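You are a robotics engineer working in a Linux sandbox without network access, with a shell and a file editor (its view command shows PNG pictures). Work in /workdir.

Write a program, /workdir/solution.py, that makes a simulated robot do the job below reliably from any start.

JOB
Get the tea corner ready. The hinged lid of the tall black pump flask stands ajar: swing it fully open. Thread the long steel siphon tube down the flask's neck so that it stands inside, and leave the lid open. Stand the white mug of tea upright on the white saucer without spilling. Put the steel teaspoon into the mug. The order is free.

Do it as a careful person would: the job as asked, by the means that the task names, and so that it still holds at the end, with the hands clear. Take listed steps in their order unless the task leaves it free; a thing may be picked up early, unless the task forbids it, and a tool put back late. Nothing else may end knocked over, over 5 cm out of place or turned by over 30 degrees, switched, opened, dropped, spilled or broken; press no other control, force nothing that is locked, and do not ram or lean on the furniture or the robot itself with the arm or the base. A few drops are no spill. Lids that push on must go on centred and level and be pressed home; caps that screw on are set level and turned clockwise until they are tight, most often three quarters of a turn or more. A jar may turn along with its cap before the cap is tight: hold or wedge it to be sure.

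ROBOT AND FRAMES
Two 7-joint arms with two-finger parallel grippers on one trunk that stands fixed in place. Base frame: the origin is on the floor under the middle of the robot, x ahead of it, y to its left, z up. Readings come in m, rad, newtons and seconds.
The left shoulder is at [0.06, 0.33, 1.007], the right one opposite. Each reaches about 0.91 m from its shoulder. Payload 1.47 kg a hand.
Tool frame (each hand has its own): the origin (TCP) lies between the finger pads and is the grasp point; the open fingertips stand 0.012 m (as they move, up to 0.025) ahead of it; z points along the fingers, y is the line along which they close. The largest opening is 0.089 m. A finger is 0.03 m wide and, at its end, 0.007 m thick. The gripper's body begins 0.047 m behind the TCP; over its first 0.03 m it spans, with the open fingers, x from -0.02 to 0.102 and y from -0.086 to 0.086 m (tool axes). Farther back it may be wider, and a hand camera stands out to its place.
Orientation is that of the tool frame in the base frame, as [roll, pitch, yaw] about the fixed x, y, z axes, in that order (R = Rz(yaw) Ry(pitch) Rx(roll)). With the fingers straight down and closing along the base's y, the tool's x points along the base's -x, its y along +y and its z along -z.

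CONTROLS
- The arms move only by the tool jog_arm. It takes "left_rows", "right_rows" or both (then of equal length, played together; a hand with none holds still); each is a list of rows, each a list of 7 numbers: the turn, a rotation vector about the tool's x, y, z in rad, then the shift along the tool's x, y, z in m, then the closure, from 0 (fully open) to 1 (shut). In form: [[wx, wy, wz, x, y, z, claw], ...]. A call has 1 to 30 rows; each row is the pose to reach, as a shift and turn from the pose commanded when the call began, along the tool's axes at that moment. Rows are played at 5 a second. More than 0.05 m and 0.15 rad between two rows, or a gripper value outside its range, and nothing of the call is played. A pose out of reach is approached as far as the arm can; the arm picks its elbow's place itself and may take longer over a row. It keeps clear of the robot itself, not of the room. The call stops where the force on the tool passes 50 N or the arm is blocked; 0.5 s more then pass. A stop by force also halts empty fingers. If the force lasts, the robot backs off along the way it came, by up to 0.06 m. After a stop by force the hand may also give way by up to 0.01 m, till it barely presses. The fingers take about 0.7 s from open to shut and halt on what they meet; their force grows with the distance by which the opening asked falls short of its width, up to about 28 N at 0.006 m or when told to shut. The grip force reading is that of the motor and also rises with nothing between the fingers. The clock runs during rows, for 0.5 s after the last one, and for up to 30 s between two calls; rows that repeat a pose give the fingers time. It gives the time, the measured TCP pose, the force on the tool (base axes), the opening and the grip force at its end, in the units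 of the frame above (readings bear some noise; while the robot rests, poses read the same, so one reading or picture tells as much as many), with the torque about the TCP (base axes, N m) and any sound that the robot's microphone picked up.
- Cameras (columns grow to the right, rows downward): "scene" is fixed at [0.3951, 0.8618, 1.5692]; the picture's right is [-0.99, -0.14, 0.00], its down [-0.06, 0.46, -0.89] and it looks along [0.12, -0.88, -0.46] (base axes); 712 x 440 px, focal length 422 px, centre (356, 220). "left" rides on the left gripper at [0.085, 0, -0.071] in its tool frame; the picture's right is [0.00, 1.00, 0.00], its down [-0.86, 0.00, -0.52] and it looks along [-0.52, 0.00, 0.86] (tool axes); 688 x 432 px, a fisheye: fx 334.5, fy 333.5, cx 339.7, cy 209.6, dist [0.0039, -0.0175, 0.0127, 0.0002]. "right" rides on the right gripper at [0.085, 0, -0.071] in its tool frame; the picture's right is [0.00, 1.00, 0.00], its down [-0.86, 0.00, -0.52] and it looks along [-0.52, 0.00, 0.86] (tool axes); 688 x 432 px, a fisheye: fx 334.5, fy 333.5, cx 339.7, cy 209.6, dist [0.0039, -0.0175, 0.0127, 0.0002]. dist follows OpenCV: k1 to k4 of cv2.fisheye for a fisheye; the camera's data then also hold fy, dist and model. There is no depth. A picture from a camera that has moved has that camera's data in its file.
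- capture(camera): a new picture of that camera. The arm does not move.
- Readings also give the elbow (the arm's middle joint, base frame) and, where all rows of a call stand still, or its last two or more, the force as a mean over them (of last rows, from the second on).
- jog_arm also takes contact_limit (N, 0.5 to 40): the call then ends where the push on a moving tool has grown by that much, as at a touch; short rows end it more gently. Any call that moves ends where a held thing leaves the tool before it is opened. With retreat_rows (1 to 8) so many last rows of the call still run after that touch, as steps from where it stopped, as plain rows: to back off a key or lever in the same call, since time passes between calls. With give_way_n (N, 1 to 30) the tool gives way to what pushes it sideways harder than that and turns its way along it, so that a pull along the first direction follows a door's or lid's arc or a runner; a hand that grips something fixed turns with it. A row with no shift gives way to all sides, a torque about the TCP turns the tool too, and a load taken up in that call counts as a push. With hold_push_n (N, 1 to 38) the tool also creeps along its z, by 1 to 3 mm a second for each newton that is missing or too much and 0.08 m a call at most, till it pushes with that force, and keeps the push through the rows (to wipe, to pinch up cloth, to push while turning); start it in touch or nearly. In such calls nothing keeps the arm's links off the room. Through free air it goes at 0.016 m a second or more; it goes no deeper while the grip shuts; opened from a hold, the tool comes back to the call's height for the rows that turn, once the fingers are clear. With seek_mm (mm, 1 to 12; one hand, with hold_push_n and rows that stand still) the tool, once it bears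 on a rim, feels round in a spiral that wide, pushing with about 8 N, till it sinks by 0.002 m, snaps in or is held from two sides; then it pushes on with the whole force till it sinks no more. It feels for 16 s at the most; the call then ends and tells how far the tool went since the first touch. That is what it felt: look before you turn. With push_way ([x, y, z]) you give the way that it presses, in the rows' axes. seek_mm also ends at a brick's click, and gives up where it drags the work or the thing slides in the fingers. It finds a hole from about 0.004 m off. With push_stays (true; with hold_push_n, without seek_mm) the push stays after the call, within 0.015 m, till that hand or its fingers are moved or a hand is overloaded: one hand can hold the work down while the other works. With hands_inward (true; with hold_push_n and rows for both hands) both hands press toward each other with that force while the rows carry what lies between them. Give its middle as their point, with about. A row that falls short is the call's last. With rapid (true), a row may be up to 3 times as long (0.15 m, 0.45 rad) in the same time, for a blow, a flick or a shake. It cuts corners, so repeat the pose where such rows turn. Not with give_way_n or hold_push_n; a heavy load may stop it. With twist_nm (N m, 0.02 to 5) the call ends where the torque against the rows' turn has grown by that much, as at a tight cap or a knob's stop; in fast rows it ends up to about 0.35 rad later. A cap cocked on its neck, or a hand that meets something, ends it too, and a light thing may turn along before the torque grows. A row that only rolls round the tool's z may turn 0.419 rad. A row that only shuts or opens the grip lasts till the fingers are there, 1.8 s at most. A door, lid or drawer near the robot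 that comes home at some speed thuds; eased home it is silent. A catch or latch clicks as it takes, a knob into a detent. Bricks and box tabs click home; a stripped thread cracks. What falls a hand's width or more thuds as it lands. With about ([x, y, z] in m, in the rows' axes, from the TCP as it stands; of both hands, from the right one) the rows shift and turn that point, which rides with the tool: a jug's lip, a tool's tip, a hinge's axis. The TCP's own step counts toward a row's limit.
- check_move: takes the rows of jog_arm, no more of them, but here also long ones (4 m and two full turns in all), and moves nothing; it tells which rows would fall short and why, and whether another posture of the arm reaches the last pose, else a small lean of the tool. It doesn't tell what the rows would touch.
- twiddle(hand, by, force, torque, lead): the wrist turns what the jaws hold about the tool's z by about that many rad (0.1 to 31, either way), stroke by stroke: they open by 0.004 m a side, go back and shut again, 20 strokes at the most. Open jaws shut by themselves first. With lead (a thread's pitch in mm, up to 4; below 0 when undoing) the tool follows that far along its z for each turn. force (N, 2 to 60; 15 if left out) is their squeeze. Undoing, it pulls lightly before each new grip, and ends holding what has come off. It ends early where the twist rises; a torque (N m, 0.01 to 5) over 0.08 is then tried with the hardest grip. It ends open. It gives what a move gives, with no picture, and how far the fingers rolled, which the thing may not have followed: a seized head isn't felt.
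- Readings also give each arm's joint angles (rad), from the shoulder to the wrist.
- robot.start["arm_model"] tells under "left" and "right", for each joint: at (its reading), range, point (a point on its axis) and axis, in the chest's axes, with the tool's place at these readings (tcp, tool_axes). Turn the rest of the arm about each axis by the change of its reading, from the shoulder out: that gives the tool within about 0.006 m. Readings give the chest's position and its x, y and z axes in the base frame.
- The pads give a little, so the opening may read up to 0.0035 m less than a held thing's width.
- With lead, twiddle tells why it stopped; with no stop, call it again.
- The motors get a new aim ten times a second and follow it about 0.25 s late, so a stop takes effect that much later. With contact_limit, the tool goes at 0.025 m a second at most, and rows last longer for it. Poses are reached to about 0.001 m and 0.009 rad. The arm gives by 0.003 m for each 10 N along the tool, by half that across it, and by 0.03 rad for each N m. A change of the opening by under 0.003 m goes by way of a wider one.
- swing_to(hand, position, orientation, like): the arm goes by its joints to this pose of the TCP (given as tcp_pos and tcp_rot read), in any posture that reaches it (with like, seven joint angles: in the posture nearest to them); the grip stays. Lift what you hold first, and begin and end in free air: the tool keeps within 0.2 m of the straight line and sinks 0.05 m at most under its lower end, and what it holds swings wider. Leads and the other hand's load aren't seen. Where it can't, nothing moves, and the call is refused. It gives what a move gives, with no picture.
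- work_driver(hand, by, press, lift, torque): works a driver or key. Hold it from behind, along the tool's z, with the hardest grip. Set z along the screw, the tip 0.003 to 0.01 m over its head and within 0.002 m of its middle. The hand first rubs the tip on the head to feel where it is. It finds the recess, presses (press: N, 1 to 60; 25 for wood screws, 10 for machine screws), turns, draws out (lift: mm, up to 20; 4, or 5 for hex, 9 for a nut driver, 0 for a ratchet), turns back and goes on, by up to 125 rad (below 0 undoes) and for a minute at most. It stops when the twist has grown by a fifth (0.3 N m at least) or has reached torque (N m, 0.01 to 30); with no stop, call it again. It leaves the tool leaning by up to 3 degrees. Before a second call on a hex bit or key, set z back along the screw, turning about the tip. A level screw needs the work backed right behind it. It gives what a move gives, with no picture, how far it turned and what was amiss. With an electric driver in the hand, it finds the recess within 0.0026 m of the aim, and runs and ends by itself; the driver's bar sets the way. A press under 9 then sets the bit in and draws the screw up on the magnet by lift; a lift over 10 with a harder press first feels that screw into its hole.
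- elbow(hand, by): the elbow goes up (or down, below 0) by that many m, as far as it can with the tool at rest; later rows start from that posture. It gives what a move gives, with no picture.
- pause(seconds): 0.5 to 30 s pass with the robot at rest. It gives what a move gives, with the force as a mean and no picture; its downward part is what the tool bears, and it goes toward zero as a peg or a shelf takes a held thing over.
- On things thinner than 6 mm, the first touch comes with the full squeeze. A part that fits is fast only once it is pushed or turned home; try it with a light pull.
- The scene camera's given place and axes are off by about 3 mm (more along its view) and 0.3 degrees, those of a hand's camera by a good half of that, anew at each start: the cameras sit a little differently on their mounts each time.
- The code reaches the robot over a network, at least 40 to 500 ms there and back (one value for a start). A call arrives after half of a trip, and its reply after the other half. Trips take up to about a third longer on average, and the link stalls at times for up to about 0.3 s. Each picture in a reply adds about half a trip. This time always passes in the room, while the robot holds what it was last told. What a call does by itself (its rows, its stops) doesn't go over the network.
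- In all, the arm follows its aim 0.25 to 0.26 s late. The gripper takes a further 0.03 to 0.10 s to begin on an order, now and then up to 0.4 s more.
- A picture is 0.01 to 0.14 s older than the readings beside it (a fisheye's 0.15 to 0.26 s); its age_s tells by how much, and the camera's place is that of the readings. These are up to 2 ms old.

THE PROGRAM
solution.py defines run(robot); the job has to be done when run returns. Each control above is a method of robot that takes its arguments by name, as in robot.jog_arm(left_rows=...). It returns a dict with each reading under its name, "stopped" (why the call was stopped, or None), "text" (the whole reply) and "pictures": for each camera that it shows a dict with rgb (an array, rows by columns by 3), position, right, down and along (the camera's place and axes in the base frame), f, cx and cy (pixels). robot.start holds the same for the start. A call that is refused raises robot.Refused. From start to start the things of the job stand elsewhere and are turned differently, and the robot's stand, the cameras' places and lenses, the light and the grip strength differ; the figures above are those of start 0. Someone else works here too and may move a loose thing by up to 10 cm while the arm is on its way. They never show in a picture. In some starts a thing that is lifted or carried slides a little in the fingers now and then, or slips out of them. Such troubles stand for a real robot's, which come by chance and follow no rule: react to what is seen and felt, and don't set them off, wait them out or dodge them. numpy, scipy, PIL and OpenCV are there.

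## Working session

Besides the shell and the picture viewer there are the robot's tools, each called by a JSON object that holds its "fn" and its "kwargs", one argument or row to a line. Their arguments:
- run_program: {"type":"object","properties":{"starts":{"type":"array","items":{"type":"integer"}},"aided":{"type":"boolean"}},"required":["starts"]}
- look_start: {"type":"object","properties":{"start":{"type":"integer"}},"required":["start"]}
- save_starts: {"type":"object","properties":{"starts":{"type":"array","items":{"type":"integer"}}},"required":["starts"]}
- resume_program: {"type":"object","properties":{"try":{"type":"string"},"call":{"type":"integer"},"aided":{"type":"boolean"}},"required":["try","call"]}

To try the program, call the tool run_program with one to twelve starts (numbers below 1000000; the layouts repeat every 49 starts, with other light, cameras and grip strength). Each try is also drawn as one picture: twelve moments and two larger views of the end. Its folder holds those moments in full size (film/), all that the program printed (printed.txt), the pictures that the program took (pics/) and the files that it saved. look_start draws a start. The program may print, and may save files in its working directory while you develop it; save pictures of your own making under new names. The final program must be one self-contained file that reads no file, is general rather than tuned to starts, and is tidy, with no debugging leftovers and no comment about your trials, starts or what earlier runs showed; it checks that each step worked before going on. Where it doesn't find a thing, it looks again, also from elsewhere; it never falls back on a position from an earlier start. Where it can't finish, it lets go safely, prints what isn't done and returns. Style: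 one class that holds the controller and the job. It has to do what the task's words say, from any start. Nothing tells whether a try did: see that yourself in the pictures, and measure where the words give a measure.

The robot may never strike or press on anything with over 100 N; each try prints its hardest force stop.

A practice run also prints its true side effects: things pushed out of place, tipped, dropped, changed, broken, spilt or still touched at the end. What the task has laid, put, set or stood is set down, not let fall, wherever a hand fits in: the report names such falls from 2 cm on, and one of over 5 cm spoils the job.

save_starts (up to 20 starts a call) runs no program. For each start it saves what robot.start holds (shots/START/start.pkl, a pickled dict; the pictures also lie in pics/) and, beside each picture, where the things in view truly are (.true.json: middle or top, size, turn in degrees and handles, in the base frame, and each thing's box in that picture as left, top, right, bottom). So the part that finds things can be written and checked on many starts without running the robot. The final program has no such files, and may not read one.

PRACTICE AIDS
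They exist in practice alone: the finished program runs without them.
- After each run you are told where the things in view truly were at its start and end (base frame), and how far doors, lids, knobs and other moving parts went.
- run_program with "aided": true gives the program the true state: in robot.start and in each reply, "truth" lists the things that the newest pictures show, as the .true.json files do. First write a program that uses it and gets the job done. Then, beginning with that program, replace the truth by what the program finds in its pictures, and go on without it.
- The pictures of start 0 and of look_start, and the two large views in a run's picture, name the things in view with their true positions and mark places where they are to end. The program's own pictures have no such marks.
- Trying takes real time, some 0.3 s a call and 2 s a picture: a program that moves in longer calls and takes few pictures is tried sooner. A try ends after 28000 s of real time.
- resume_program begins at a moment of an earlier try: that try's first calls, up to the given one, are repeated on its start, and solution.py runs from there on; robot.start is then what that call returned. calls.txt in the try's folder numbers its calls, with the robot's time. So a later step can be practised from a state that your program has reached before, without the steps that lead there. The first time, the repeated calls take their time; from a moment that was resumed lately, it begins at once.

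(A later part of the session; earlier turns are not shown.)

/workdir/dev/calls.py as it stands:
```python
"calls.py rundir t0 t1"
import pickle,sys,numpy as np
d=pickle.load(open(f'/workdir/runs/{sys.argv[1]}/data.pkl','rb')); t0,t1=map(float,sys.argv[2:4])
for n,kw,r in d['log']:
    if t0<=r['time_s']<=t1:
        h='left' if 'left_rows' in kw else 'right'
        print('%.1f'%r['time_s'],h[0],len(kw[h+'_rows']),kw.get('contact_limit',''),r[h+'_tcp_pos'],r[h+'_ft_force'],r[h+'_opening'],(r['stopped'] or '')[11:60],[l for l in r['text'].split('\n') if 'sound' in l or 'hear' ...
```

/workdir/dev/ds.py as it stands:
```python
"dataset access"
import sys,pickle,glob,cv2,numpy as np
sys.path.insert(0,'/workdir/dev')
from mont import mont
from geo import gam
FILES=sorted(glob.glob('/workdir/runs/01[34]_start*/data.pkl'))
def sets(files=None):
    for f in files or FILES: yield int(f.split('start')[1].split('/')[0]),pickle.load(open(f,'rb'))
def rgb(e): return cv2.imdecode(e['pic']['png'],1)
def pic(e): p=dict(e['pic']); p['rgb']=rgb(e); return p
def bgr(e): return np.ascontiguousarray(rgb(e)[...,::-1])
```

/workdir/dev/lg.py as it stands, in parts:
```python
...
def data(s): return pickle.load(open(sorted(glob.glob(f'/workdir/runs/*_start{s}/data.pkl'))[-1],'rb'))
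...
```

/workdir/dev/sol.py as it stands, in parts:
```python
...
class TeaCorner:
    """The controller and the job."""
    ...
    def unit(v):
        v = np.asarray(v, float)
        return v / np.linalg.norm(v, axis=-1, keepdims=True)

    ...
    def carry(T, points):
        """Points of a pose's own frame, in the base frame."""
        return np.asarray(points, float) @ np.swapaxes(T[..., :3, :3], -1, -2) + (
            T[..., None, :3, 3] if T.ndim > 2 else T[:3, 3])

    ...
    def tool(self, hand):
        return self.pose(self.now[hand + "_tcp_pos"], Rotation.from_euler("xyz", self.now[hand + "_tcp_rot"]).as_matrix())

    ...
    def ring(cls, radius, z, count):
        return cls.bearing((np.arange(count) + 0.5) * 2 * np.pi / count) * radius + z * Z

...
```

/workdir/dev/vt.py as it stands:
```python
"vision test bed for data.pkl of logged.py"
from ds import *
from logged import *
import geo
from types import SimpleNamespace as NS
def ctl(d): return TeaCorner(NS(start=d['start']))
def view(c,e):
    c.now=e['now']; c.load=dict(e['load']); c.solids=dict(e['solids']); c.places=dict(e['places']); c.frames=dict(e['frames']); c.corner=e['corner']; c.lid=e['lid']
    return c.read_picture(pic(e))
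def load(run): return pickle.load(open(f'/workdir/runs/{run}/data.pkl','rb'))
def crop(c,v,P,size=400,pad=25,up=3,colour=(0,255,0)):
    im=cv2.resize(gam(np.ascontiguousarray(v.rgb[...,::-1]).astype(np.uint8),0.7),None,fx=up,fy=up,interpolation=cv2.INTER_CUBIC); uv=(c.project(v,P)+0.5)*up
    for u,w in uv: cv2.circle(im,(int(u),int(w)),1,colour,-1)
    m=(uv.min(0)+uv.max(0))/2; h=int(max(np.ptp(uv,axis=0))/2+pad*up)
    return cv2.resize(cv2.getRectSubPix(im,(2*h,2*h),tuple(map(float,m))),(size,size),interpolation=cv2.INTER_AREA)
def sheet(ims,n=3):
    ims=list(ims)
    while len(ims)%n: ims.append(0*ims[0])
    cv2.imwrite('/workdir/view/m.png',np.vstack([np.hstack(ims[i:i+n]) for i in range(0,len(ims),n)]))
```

{"fn": "run_program", "kwargs": {
  "starts": [343,344,346,347,348,349,351,352],
  "aided": true
}}

```text
start 343: the program ran to its end; ended at 399 s after 147 calls; force stops 0; side effects: none; picture: runs/018_start343/film.png
truly, at the start (base frame, m): far flask lid middle [0.651, -0.247, 1.243], turned to 34.3 degrees (shut 0.0, open 95.0); flask siphon middle [0.518, -0.097, 0.915], turned 148.0 degrees; mug middle [0.716, 0.236, 0.945], turned 72.0 degrees; saucer middle [0.512, 0.213, 0.911], turned -72.0 degrees; teaspoon middle [0.59, 0.07, 0.907], turned 0.0 degrees; pump flask middle [0.654, -0.226, 1.046], turned 171.0 degrees
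truly, at the end (base frame, m): far flask lid middle [0.638, -0.333, 1.263], turned to 95.0 degrees (shut 0.0, open 95.0); flask siphon middle [0.658, -0.238, 1.074], turned 124.0 degrees; mug middle [0.516, 0.232, 0.952], turned 71.0 degrees; saucer middle [0.512, 0.213, 0.911], turned -72.0 degrees; teaspoon middle [0.544, 0.171, 0.986], turned 117.0 degrees
truly, parts that move: far flask lid turns from 0 (shut) to 95 (open) degrees: 34.3 at the start, 34.3 to 95 on the way, 95 at the end; soap bottle flip cap turns from 0 (shut) to 160 (open) degrees: 152 at the start, 152 to 152 on the way, 152 at the end; tap lever turns from 0 (shut) to 45 (open) degrees: -0 at the start, -0 to -0 on the way, -0 at the end; far flask pump slides from 0 (shut) to 22 (open) mm: -0 at the start, -0 to -0 on the way, -0 at the end; corner cupboard door turns from 0 (shut) to 92 (open) degrees: 0 at the start, 0 to 0 on the way, 0 at the end; tap spout turns from 0 (shut) to 115 (open) degrees: 0 at the start, 0 to 0 on the way, 0 at the end
Trouble: the spoon slipped out of the fingers.
The tea corner is ready.

start 344: the program ran to its end; ended at 482 s after 187 calls; force stops 0; side effects: none; picture: runs/018_start344/film.png
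truly, at the start (base frame, m): far flask lid middle [0.765, -0.24, 1.243], turned to 34.3 degrees (shut 0.0, open 95.0); flask siphon middle [0.468, -0.097, 0.915], turned 148.0 degrees; mug middle [0.643, 0.201, 0.945], turned 29.0 degrees; saucer middle [0.411, 0.233, 0.911], turned -85.0 degrees; teaspoon middle [0.54, 0.07, 0.907], turned 0.0 degrees
truly, at the end (base frame, m): far flask lid middle [0.767, -0.153, 1.263], turned to 95.0 degrees (shut 0.0, open 95.0); flask siphon middle [0.759, -0.247, 1.074], turned 30.0 degrees; mug middle [0.432, 0.247, 0.952], turned 29.0 degrees; saucer middle [0.411, 0.233, 0.911], turned -85.0 degrees; teaspoon middle [0.436, 0.237, 0.974], turned -156.0 degrees
truly, parts that move: far flask lid turns from 0 (shut) to 95 (open) degrees: 34.3 at the start, 34.3 to 95 on the way, 95 at the end; soap bottle flip cap turns from 0 (shut) to 160 (open) degrees: 152 at the start, 152 to 152 on the way, 152 at the end; far flask pump slides from 0 (shut) to 22 (open) mm: -0 at the start, -0 to -0 on the way, -0 at the end; tap spout turns from 0 (shut) to 115 (open) degrees: 0 at the start, 0 to 0 on the way, 0 at the end; tap lever turns from 0 (shut) to 45 (open) degrees: -0 at the start, -0 to -0 on the way, -0 at the end; far window handle turns from 0 (shut) to 90 (open) degrees: 0 at the start, 0 to 0 on the way, 0 at the end
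Trouble: the siphon slipped out of the fingers.
Trouble: the spoon has been moved.
The tea corner is ready.

start 346: the program ran to its end; ended at 370 s after 149 calls; force stops 0; side effects: none; picture: runs/018_start346/film.png
truly, at the start (base frame, m): far flask lid middle [0.57, -0.26, 1.243], turned to 34.3 degrees (shut 0.0, open 95.0); flask siphon middle [0.368, -0.097, 0.915], turned 148.0 degrees; flask top [0.573, -0.268, 0.949], turned 20.0 degrees; mug middle [0.53, 0.215, 0.945], turned -74.0 degrees; saucer middle [0.326, 0.22, 0.911], turned 15.0 degrees; teaspoon middle [0.377, 0.07, 0.907], turned -9.0 degrees; pump flask middle [0.578, -0.28, 1.046], turned 20.0 degrees; far flask pump middle [0.561, -0.235, 1.251], slid to -0.0 (shut 0.0, open 0.022); bottle cap middle [0.626, 0.064, 1.187], turned -140.0 degrees; soap bottle flip cap middle [0.705, 0.204, 1.106], turned to 152.0 degrees (shut 0.0, open 160.0); bottle cap middle [0.703, 0.138, 1.187], turned -132.0 degrees; tap spout middle [0.701, 0.546, 1.162], turned to 0.0 degrees (shut 0.0, open 115.0); water bottle middle [0.626, 0.064, 1.045], turned -140.0 degrees
truly, at the end (base frame, m): far flask lid middle [0.541, -0.179, 1.263], turned to 95.0 degrees (shut 0.0, open 95.0); flask siphon middle [0.578, -0.265, 1.074], turned -139.0 degrees; mug middle [0.333, 0.198, 0.952], turned -74.0 degrees; saucer middle [0.326, 0.22, 0.911], turned 15.0 degrees; teaspoon middle [0.328, 0.197, 0.975], turned 65.0 degrees
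truly, parts that move: far flask lid turns from 0 (shut) to 95 (open) degrees: 34.3 at the start, 34.3 to 95 on the way, 95 at the end; far flask pump slides from 0 (shut) to 22 (open) mm: -0 at the start, -0 to -0 on the way, -0 at the end; soap bottle flip cap turns from 0 (shut) to 160 (open) degrees: 152 at the start, 152 to 152 on the way, 152 at the end; tap spout turns from 0 (shut) to 115 (open) degrees: 0 at the start, 0 to 0 on the way, 0 at the end; tap lever turns from 0 (shut) to 45 (open) degrees: -0 at the start, -0 to -0 on the way, -0 at the end; far window handle turns from 0 (shut) to 90 (open) degrees: 0 at the start, 0 to 0 on the way, 0 at the end
Trouble: the spoon is no longer where it was.
The tea corner is ready.

start 347: the program ran to its end; ended at 357 s after 153 calls; force stops 0; side effects: none; picture: runs/018_start347/film.png
truly, at the start (base frame, m): far flask lid middle [0.669, -0.232, 1.243], turned to 34.3 degrees (shut 0.0, open 95.0); flask siphon middle [0.418, -0.097, 0.915], turned 148.0 degrees; mug middle [0.564, 0.22, 0.945], turned -2.0 degrees; saucer middle [0.406, 0.199, 0.911], turned 86.0 degrees; teaspoon middle [0.507, -0.02, 0.907], turned 100.0 degrees; pump flask middle [0.685, -0.218, 1.046], turned 131.0 degrees; bottle cap middle [0.676, 0.064, 1.187], turned -140.0 degrees
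truly, at the end (base frame, m): far flask lid middle [0.604, -0.289, 1.263], turned to 95.0 degrees (shut 0.0, open 95.0); flask siphon middle [0.68, -0.225, 1.074], turned 110.0 degrees; mug middle [0.428, 0.2, 0.952], turned -1.0 degrees; saucer middle [0.406, 0.199, 0.911], turned 86.0 degrees
truly, parts that move: far flask lid turns from 0 (shut) to 95 (open) degrees: 34.3 at the start, 34.3 to 95 on the way, 95 at the end; soap bottle flip cap turns from 0 (shut) to 160 (open) degrees: 152 at the start, 152 to 152 on the way, 152 at the end; tap spout turns from 0 (shut) to 115 (open) degrees: 0 at the start, 0 to 0 on the way, 0 at the end; far window handle turns from 0 (shut) to 90 (open) degrees: 0 at the start, 0 to 0 on the way, 0 at the end; far flask pump slides from 0 (shut) to 22 (open) mm: -0 at the start, -0 to -0 on the way, -0 at the end; tap lever turns from 0 (shut) to 45 (open) degrees: -0 at the start, -0 to -0 on the way, -0 at the end
Trouble: the siphon slipped out of the fingers.
The tea corner is ready.

start 348: the program ran to its end; ended at 374 s after 148 calls; force stops 0; side effects: none; picture: runs/018_start348/film.png
truly, at the start (base frame, m): far flask lid middle [0.599, -0.129, 1.243], turned to 34.3 degrees (shut 0.0, open 95.0); flask siphon middle [0.418, -0.097, 0.915], turned 148.0 degrees; mug middle [0.617, 0.198, 0.945], turned 83.0 degrees; saucer middle [0.43, 0.19, 0.911], turned -90.0 degrees; teaspoon middle [0.49, 0.07, 0.907], turned 0.0 degrees; far flask pump middle [0.572, -0.13, 1.251], slid to -0.0 (shut 0.0, open 0.022); pump flask middle [0.62, -0.127, 1.046], turned 94.0 degrees; bottle cap middle [0.676, 0.064, 1.187], turned -140.0 degrees
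truly, at the end (base frame, m): far flask lid middle [0.512, -0.136, 1.263], turned to 95.0 degrees (shut 0.0, open 95.0); flask siphon middle [0.608, -0.131, 1.074], turned 109.0 degrees; mug middle [0.436, 0.212, 0.952], turned 84.0 degrees; saucer middle [0.43, 0.19, 0.911], turned -90.0 degrees; teaspoon middle [0.447, 0.213, 0.977], turned -133.0 degrees; far flask pump middle [0.491, -0.138, 1.243], slid to -0.0 (shut 0.0, open 0.022)
truly, parts that move: far flask lid turns from 0 (shut) to 95 (open) degrees: 34.3 at the start, 34.3 to 95 on the way, 95 at the end; far flask pump slides from 0 (shut) to 22 (open) mm: -0 at the start, -0 to -0 on the way, -0 at the end; soap bottle flip cap turns from 0 (shut) to 160 (open) degrees: 152 at the start, 152 to 152 on the way, 152 at the end; tap spout turns from 0 (shut) to 115 (open) degrees: 0 at the start, 0 to 0 on the way, 0 at the end; far window handle turns from 0 (shut) to 90 (open) degrees: 0 at the start, 0 to 0 on the way, 0 at the end; tap lever turns from 0 (shut) to 45 (open) degrees: -0 at the start, -0 to -0 on the way, -0 at the end
Trouble: the spoon is no longer where it was.
The tea corner is ready.

start 349: the program ran to its end; ended at 316 s after 136 calls; force stops 0; side effects: none; picture: runs/018_start349/film.png
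truly, at the start (base frame, m): far flask lid middle [0.639, -0.203, 1.243], turned to 34.3 degrees (shut 0.0, open 95.0); flask siphon middle [0.418, -0.097, 0.915], turned 148.0 degrees; mug middle [0.585, 0.205, 0.945], turned -137.0 degrees; saucer middle [0.383, 0.195, 0.911], turned 176.0 degrees; teaspoon middle [0.49, 0.07, 0.907], turned 0.0 degrees; pump flask middle [0.655, -0.189, 1.046], turned 133.0 degrees; bottle cap middle [0.676, 0.064, 1.187], turned -140.0 degrees
truly, at the end (base frame, m): far flask lid middle [0.575, -0.262, 1.263], turned to 95.0 degrees (shut 0.0, open 95.0); flask siphon middle [0.639, -0.194, 1.074], turned 104.0 degrees; mug middle [0.366, 0.178, 0.952], turned -137.0 degrees; saucer middle [0.383, 0.195, 0.911], turned 176.0 degrees; teaspoon middle [0.362, 0.174, 0.978], turned 64.0 degrees
truly, parts that move: far flask lid turns from 0 (shut) to 95 (open) degrees: 34.3 at the start, 34.3 to 95 on the way, 95 at the end; soap bottle flip cap turns from 0 (shut) to 160 (open) degrees: 152 at the start, 152 to 152 on the way, 152 at the end; tap spout turns from 0 (shut) to 115 (open) degrees: 0 at the start, 0 to 0 on the way, 0 at the end; far flask pump slides from 0 (shut) to 22 (open) mm: -0 at the start, -0 to -0 on the way, -0 at the end; far window handle turns from 0 (shut) to 90 (open) degrees: 0 at the start, 0 to 0 on the way, 0 at the end; tap lever turns from 0 (shut) to 45 (open) degrees: -0 at the start, -0 to -0 on the way, -0 at the end
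Trouble: the spoon slipped out of the fingers.
The tea corner is ready.

start 351: the program ran to its end; ended at 334 s after 136 calls; force stops 0; side effects: none; picture: runs/018_start351/film.png
truly, at the start (base frame, m): far flask lid middle [0.611, -0.175, 1.243], turned to 34.3 degrees (shut 0.0, open 95.0); flask siphon middle [0.468, -0.097, 0.915], turned 148.0 degrees; mug middle [0.667, 0.184, 0.945], turned -170.0 degrees; saucer middle [0.48, 0.19, 0.911], turned -90.0 degrees; teaspoon middle [0.517, 0.066, 0.907], turned -175.0 degrees; pump flask middle [0.616, -0.196, 1.046], turned 12.0 degrees; far flask pump middle [0.606, -0.149, 1.251], slid to -0.0 (shut 0.0, open 0.022)
truly, at the end (base frame, m): far flask lid middle [0.594, -0.09, 1.263], turned to 95.0 degrees (shut 0.0, open 95.0); flask siphon middle [0.61, -0.185, 1.074], turned -156.0 degrees; mug middle [0.458, 0.185, 0.952], turned -169.0 degrees; saucer middle [0.48, 0.19, 0.911], turned -90.0 degrees
truly, parts that move: far flask lid turns from 0 (shut) to 95 (open) degrees: 34.3 at the start, 34.3 to 95 on the way, 95 at the end; far flask pump slides from 0 (shut) to 22 (open) mm: -0 at the start, -0 to -0 on the way, -0 at the end; soap bottle flip cap turns from 0 (shut) to 160 (open) degrees: 152 at the start, 152 to 152 on the way, 152 at the end; tap spout turns from 0 (shut) to 115 (open) degrees: 0 at the start, 0 to 0 on the way, 0 at the end; tap lever turns from 0 (shut) to 45 (open) degrees: -0 at the start, -0 to -0 on the way, -0 at the end; far window handle turns from 0 (shut) to 90 (open) degrees: 0 at the start, 0 to 0 on the way, 0 at the end
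The tea corner is ready.

start 352: the program ran to its end; ended at 592 s after 203 calls; force stops 0; side effects: none; picture: runs/018_start352/film.png
truly, at the start (base frame, m): flask siphon middle [0.318, -0.447, 0.915], turned 148.0 degrees; mug middle [0.5, -0.141, 0.945], turned 90.0 degrees; saucer middle [0.305, -0.136, 0.911], turned -119.0 degrees; teaspoon middle [0.477, -0.417, 0.907], turned -161.0 degrees; tap spout middle [0.651, 0.196, 1.162], turned to 0.0 degrees (shut 0.0, open 115.0); tray middle [0.752, 0.157, 1.042], turned -90.0 degrees; tap lever middle [0.684, 0.067, 0.974], turned to -0.0 degrees (shut 0.0, open 45.0); sponge middle [0.699, 0.53, 0.935]
truly, at the end (base frame, m): far flask lid middle [0.701, -0.594, 1.263], turned to 95.0 degrees (shut 0.0, open 95.0); flask siphon middle [0.609, -0.612, 1.074], turned -165.0 degrees; mug middle [0.305, -0.112, 0.952], turned 90.0 degrees; saucer middle [0.305, -0.136, 0.911], turned -119.0 degrees; teaspoon middle [0.305, -0.11, 0.975], turned -82.0 degrees
truly, parts that move: tap spout turns from 0 (shut) to 115 (open) degrees: 0 at the start, 0 to 0 on the way, 0 at the end; tap lever turns from 0 (shut) to 45 (open) degrees: -0 at the start, -0 to -0 on the way, -0 at the end; soap bottle flip cap turns from 0 (shut) to 160 (open) degrees: 152 at the start, 152 to 152 on the way, 152 at the end; far flask lid turns from 0 (shut) to 95 (open) degrees: 34.3 at the start, 34.3 to 95 on the way, 95 at the end; far window handle turns from 0 (shut) to 90 (open) degrees: 0 at the start, 0 to 0 on the way, 0 at the end; far flask pump slides from 0 (shut) to 22 (open) mm: -0 at the start, -0 to -0 on the way, -0 at the end
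Trouble: no safe way found to look.
Trouble: the tube did not go down the neck.
Trouble: the spoon has been moved.
The tea corner is ready.
```

```bash
cd /workdir && dev/lg 018_start343 | sed -n '/place_mug True/,$p' | head -24; for s in 344 346 347 348 349 351 352; do echo "-- $s"; dev/lg 018_start$s | grep -E 'slid|tea 0|covered|hold|!!|ease th|ease place_sp' | cut -c1-75; done
```

```text
 314 110 == place_mug True
 318 113 #39 find<place_spoon mug 1 [1.5 1.6 1] like 0.95  
 324 116 #41 find<place_spoon spoon 1 [2.6 -0.3 1] like 0.78 gap 0.18 
 334 119 #42 check<take<pick_spoon spoon 1 [2.5 -0.8 0] like 0.78 gap 0.34 vis 0.92
 339 121 #43 check<take<pick_spoon spoon 1 [-2.4 -1.6 0] like 0.81 gap 0.35 vis 0.88
 345 123 hold left spoon 0.0086
 360 130 !! Trouble: the spoon slipped out of the fingers.
 367 134 #47 find<spoon_is_in mug 1 [-2.9 -2.4 -2] like 0.89 gap 0.50 
 371 136 #48 tea 0.303
 371 136 == place_spoon True
 375 139 #50 find<mug saucer 1 [0.0 -0.9 0] like 1.33 gap 0.61 
 380 142 #52 find<mug mug 1 [1.6 -1.1 2] like 0.83 gap 0.40 
 380 142 == place_mug True
 391 146 #54 find_flask<lid flask 1 [3.3 -0.4 -0 -0] lid 95 score 2.31
 391 146 == swing_lid True
 399 147 == <lambda> True
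 399 147 == <lambda> True
 399 147 !! The tea corner is ready.
 399 147 real 582s cpu 99s
-- 344
 113 38 hold right siphon 0.0459
 133 43 !! Trouble: the siphon slipped out of the fingers.
 154 54 #21 covered False
 240 78 hold right siphon 0.0463
 272 86 #33 slid False -2.0mm -0.9deg like 0.43 [-1. -1. 3.]
 308 100 #39 covered True
 345 114 hold left mug 0.077
 397 148 !! Trouble: the spoon has been moved.
 422 162 hold left spoon 0.0038
 457 177 #67 tea 0.085
 482 187 !! The tea corner is ready.
-- 346
 125 40 hold right siphon 0.0461
 159 49 #16 slid False 0.0mm -0.6deg like 0.43 [-1. 2. -1.]
 195 64 #22 covered True
 232 77 hold left mug 0.0769
 289 111 !! Trouble: the spoon is no longer where it was.
 317 125 hold left spoon 0.0037
 346 138 #50 tea 0.154
 370 149 !! The tea corner is ready.
-- 347
 105 36 hold left siphon 0.046
 109 38 !! Trouble: the siphon slipped out of the fingers.
 134 50 #20 covered False
 160 60 hold left siphon 0.046
 204 70 #26 slid False 0.0mm 1.7deg like 0.97 [ 1. 1. -1.]
 232 84 #32 covered True
 257 96 hold left mug 0.0771
 308 128 hold left spoon 0.0093
 338 142 #54 tea 0.081
 357 153 !! The tea corner is ready.
-- 348
 107 35 hold left siphon 0.0461
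 149 44 #16 slid False 0.0mm 0.9deg like 0.91 [-2. 1. -6.]
 181 58 #22 covered True
 209 70 hold left mug 0.076
 267 103 !! Trouble: the spoon is no longer where it was.
 316 123 hold left spoon 0.0087
 353 138 #53 tea 0.072
 374 148 !! The tea corner is ready.
-- 349
 115 40 hold left siphon 0.0461
 145 48 hold left siphon 0.0461
 145 48 #18 slid True -3.0mm 1.1deg like 0.76 [0. 1. 9.]
 161 52 #19 slid False 0.0mm 0.0deg like 0.56 [ 2. 0. 10.]
 197 67 #25 covered True
 220 79 hold left mug 0.0763
 275 114 hold left spoon 0.0094
 286 119 !! Trouble: the spoon slipped out of the fingers.
 296 125 #46 tea 0.106
 316 136 !! The tea corner is ready.
-- 351
 123 41 hold right siphon 0.046
 161 48 #18 slid False 1.0mm 0.6deg like 0.46 [2. 1. 0.]
 198 63 #24 covered True
 230 77 hold left mug 0.0774
 286 112 hold left spoon 0.0092
 313 125 #46 tea 0.073
 334 136 !! The tea corner is ready.
-- 352
 12 3 !! Trouble: no safe way found to look.
 184 50 hold right siphon 0.0464
 214 58 hold right siphon 0.0464
 214 58 #22 slid True 2.0mm -4.9deg like 0.75 [-6. 6. -7.]
 232 63 hold right siphon 0.0464
 232 63 #23 slid True 0.0mm 2.0deg like 0.86 [-4. 3. -6.]
 248 67 #24 slid False 4.0mm -0.3deg like 0.78 [-9. 4. -8.]
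 252 69 ease thread_siphon right short 0.182 [-0.4, 0.5, -0.5]
 252 69 !! Trouble: the tube did not go down the neck.
 300 86 #31 covered False
 329 96 hold right siphon 0.0458
 360 103 #37 slid False 7.0mm 0.9deg like 0.87 [-5. 3. -1.]
 398 117 #43 covered True
 423 129 hold right mug 0.0759
 486 162 !! Trouble: the spoon has been moved.
 528 178 hold right spoon 0.0084
 547 184 ease place_spoon right short 0.002 [1.0, -0.2, -0.9]
 566 192 #71 tea 0.073
 592 203 !! The tea corner is ready.
```

```bash
cd /workdir && cat > /tmp/a.py <<'E'
from vt import *
ims=[]
for run,idx in (('018_start343',(47,48,50)),('018_start349',(46,)),('018_start347',(54,)),('018_start351',(46,))):
    d=load(run); c=ctl(d)
    for i in idx:
        v=view(c,d['data'][i]); P=c.carry(c.frames['mug'],c.ring(.07,.1,4)); ims.append(crop(c,v,P,size=360,pad=15))
sheet(ims,3)
E
dev/py /tmp/a.py; dev/py dev/calls.py 018_start343 344 362
```

```text
344.7 l 2  [0.5423, 0.0686, 0.9255] [-0.8, 1.8, 7.2] 0.0086  
346.2 l 3  [0.5416, 0.0681, 0.9474] [-0.4, -0.6, -0.7] 0.0086  
352.0 l 17  [0.5234, 0.127, 1.0902] [-1.3, -0.2, 0.2] 0.0083  
356.1 l 16  [0.5107, 0.201, 1.1552] [-1.4, 0.5, -1.0] 0.0083  
358.3 l 28 2.5 [0.5104, 0.2005, 1.1473] [0.5, -0.3, -0.1] 0.0 row 4 (left hand): the held thing left the tool;  
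359.8 l 2  [0.5103, 0.2004, 1.1474] [-0.4, 0.0, -1.2] 0.01  
```

View /workdir/view/m.png

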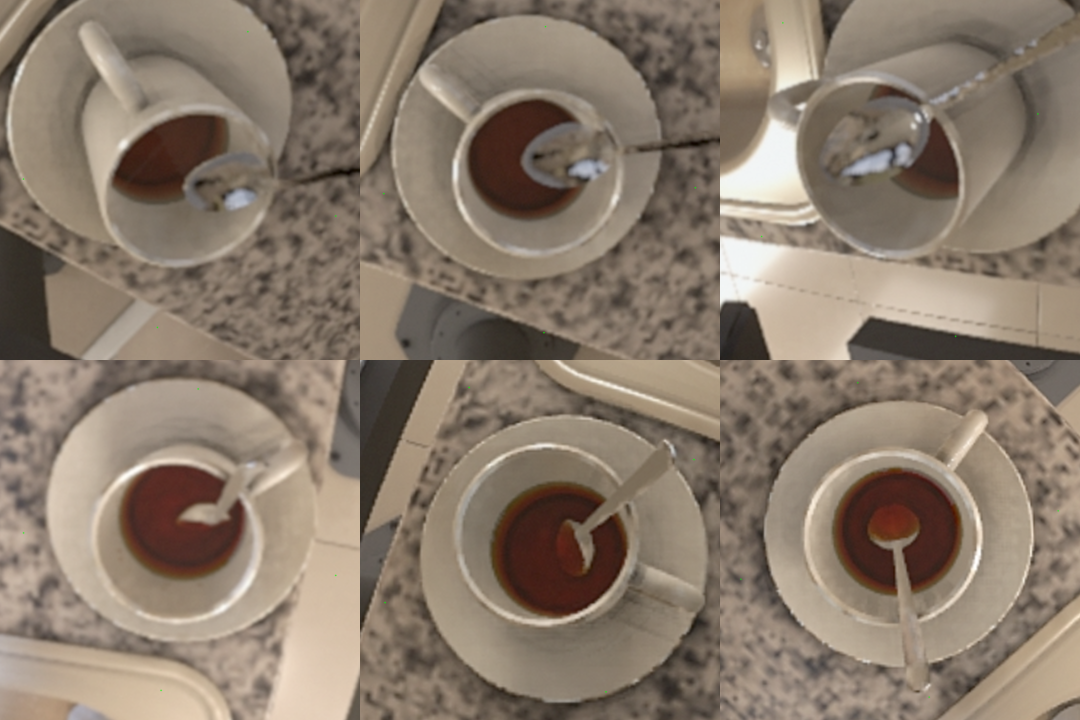

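```bash
cd /workdir && dev/lg 018_start352 | sed -n 1,32p | cut -c1-90; dev/py dev/calls.py 018_start352 246 262; cat > /tmp/a.py <<'E'
from vt import *
ims=[]
d=load('018_start352'); c=ctl(d)
for i in (22,23,24,37):
    e=d['data'][i]; v=view(c,e); L=e['load']['right']; P=c.carry(c.tool('right'),L[:,:3]); P=np.r_[P,c.carry(c.frames['flask'],c.ring(.064,1.176,12))]; ims.append(crop(c,v,P,size=420,pad=15,up=4))
    t=e['th']['flask siphon']; print(t['centre'],t.get('tilt'),'model',c.carry(c.tool('right'),L[1,:3]+(L[-1,:3]-L[1,:3])*0.086/0.199),np.degrees(np.arccos(-c.unit(P[12]-P[1])[2])))
sheet(ims,2)
E
dev/py /tmp/a.py
```

```text
 0 0 #-1 work flask 3 [606.8 -617.9 72 90] lid 90 score 0.75
 12 3 !! Trouble: no safe way found to look.
 45 9 #2 survey mug 2 [0.2 0.4 -3] like 0.41 gap 0.06 
 45 9 #2 survey saucer 2 [0.3 -1.3 0] like 1.28 gap 1.42 
 45 9 #2 survey siphon 2 [1.2 -3.5 -1] like 0.77 gap 0.14 
 45 9 #2 survey spoon 2 [-4.0 0.8 1] like 0.70 gap 0.24 
 63 12 #4 find<survey mug 1 [-2.2 0.3 1] like 0.98 gap 0.51 
 67 14 #5 find<survey mug 1 [-2.6 1.7 -0] like 1.20  
 67 14 == survey True
 75 17 #7 find_flask<lid flask 1 [5.9 -1.6 0 -1] lid 33 score 1.75
 102 23 #9 find_flask<lid flask 2 [3.1 0.6 -0 -1] lid 33 score 1.77
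 115 25 lid right 0.0 96
 139 34 #12 find_flask<lid flask 1 [3.1 -2.9 1 -0] lid 95 score 2.17
 139 34 == swing_lid True
 143 37 #14 find_flask<siphon_is_in flask 1 [2.4 -3.5 1 -1] lid 94 score 2.15
 150 40 #16 find_flask<siphon_is_in flask 2 [2.1 -1.0 -0 -1] lid 94 score 2.08
 160 43 #18 find<pick_siphon siphon 1 [1.5 -3.0 0] like 1.16 gap 0.53 
 173 46 #19 check<take<pick_siphon siphon 1 [3.0 -0.1 -2] like 0.79 gap 0.19 vis 0.52
 178 48 #20 check<take<pick_siphon siphon 1 [2.4 -0.9 -6] like 0.54 gap 0.09 vis 0.34
 184 50 hold right siphon 0.0464
 199 54 rise 0.008 grip [-0.695 -0.003]
 214 58 hold right siphon 0.0464
 214 58 #22 slid True 2.0mm -4.9deg like 0.75 [-6. 6. -7.]
 216 59 rise 0.008 grip [-0.631 -0.001]
 232 63 hold right siphon 0.0464
 232 63 #23 slid True 0.0mm 2.0deg like 0.86 [-4. 3. -6.]
 235 64 rise 0.008 grip [-0.658 -0.001]
 248 67 #24 slid False 4.0mm -0.3deg like 0.78 [-9. 4. -8.]
 252 69 ease thread_siphon right short 0.182 [-0.4, 0.5, -0.5]
 252 69 !! Trouble: the tube did not go down the neck.
 271 73 ease put_back right short 0.004 [-0.2, 0.0, 1.3]
 283 79 #27 find_flask<siphon_is_in flask 1 [3.7 -3.6 1 -1] lid 94 score 2.17
248.1 l 21  [0.0738, 0.3313, 1.1293] [-0.3, -0.3, -0.3] 0.0887  
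252.3 r 27 3 [0.5723, -0.5047, 1.3176] [-0.4, 0.5, -0.5] 0.0464 row 14 (right hand): the force on the tool change 
257.5 r 21  [0.5362, -0.4231, 1.3566] [-0.5, -0.4, -0.9] 0.0464  
[0.595, -0.536, 1.288] 46 model [ 0.597 -0.533  1.286] 44.09778517941341
[0.61, -0.53, 1.286] 53 model [ 0.602 -0.526  1.279] 48.06227099639096
[0.588, -0.534, 1.285] 52 model [ 0.583 -0.531  1.279] 48.17009877242515
[0.607, -0.527, 1.279] 48 model [ 0.606 -0.527  1.28 ] 48.04883766461371
```

View /workdir/view/m.png

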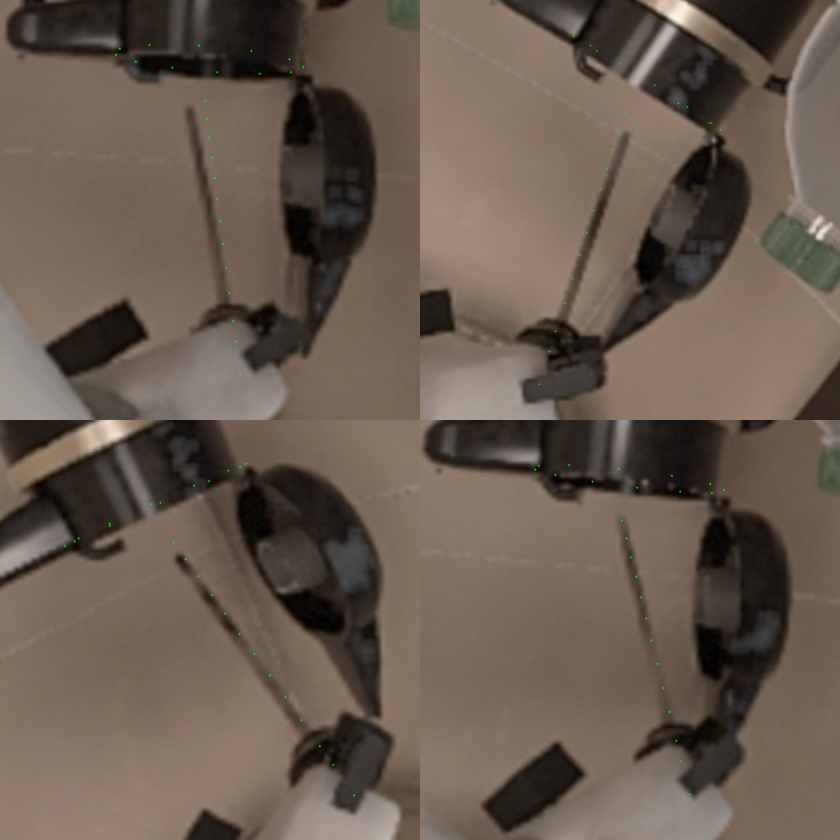

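```bash
cd /workdir && cat > /tmp/a.py <<'E'
from vt import *
import glob
for f in sorted(glob.glob('/workdir/runs/01[3-9]*/data.pkl')):
    d=pickle.load(open(f,'rb')); c=TeaCorner.__new__(TeaCorner); out=[]; last=None; first=None
    for i,e in enumerate(d['data']):
        for h in HANDS:
            L=e['load'][h]
            if len(L)!=len(SIPHON_BALLS): continue
            if 'seen' in e and 'flask siphon' not in e['seen']: continue
            c.now=e['now']; T=c.tool(h); ax=c.unit(L[0,:3]-L[-1,:3]); 
            t=e['th']['flask siphon']
            if T[2,3]<1.2: first=None; continue
            if first is None: first=L
            L=first; ax=c.unit(L[0,:3]-L[-1,:3]); m=L[1,:3]-ax*0.086
            err=c.carry(np.linalg.inv(T),t['centre'])-m
            s='(%.0f %.0f %.0f|%.0f)'%(1000*err@np.cross(Y,ax),1000*err[1],1000*err@ax,t.get('tilt',0)-np.degrees(np.arccos((T[:3,:3]@ax)[2])))
            if s!=last: out.append(s)
            last=s
    if out: print(f.split('/')[-2][1:].replace('_start','/'),*out[:5])
E
dev/py /tmp/a.py
```

```text
13/3 (0 -0 -1|-0)
13/70 (0 -0 -1|-0)
14/110 (-0 0 -2|-0)
14/131 (-0 -1 -1|0)
14/146 (2 -1 -1|-1)
14/161 (1 -1 1|-0)
14/172 (-0 -1 -1|1)
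14/205 (1 1 0|-0)
14/234 (1 -1 -1|-0)
14/295 (3 -0 -9|-0)
14/56 (0 -0 -1|-0)
14/93 (-1 -1 0|-0)
15/131 (-4 -1 -1|2)
15/7 (12 -1 -8|6)
16/146 (0 -0 -2|-0)
16/2 (-1 -1 3|-0)
16/205 (1 -0 -3|-0) (-16 0 -2|9) (-16 -0 -2|9) (-16 0 -2|9)
16/44 (0 -2 -2|1)
16/67 (-2 -1 7|1) (-2 -0 6|1)
18/343 (-2 -1 -2|-0) (-2 -0 -2|-0)
18/344 (-0 1 -3|0) (-1 1 -3|0)
18/346 (-0 2 2|-1) (-0 1 1|-1)
18/347 (-4 0 -2|2)
18/348 (-6 -1 4|2)
18/349 (-3 0 -8|2) (-2 1 -8|1) (-3 -0 -8|1)
18/351 (-0 1 2|-0) (-0 0 1|0)
18/352 (-0 4 -0|2) (-1 4 -0|3) (-1 4 -0|2) (-0 -1 -1|-0) (-1 -1 -0|-0)
```

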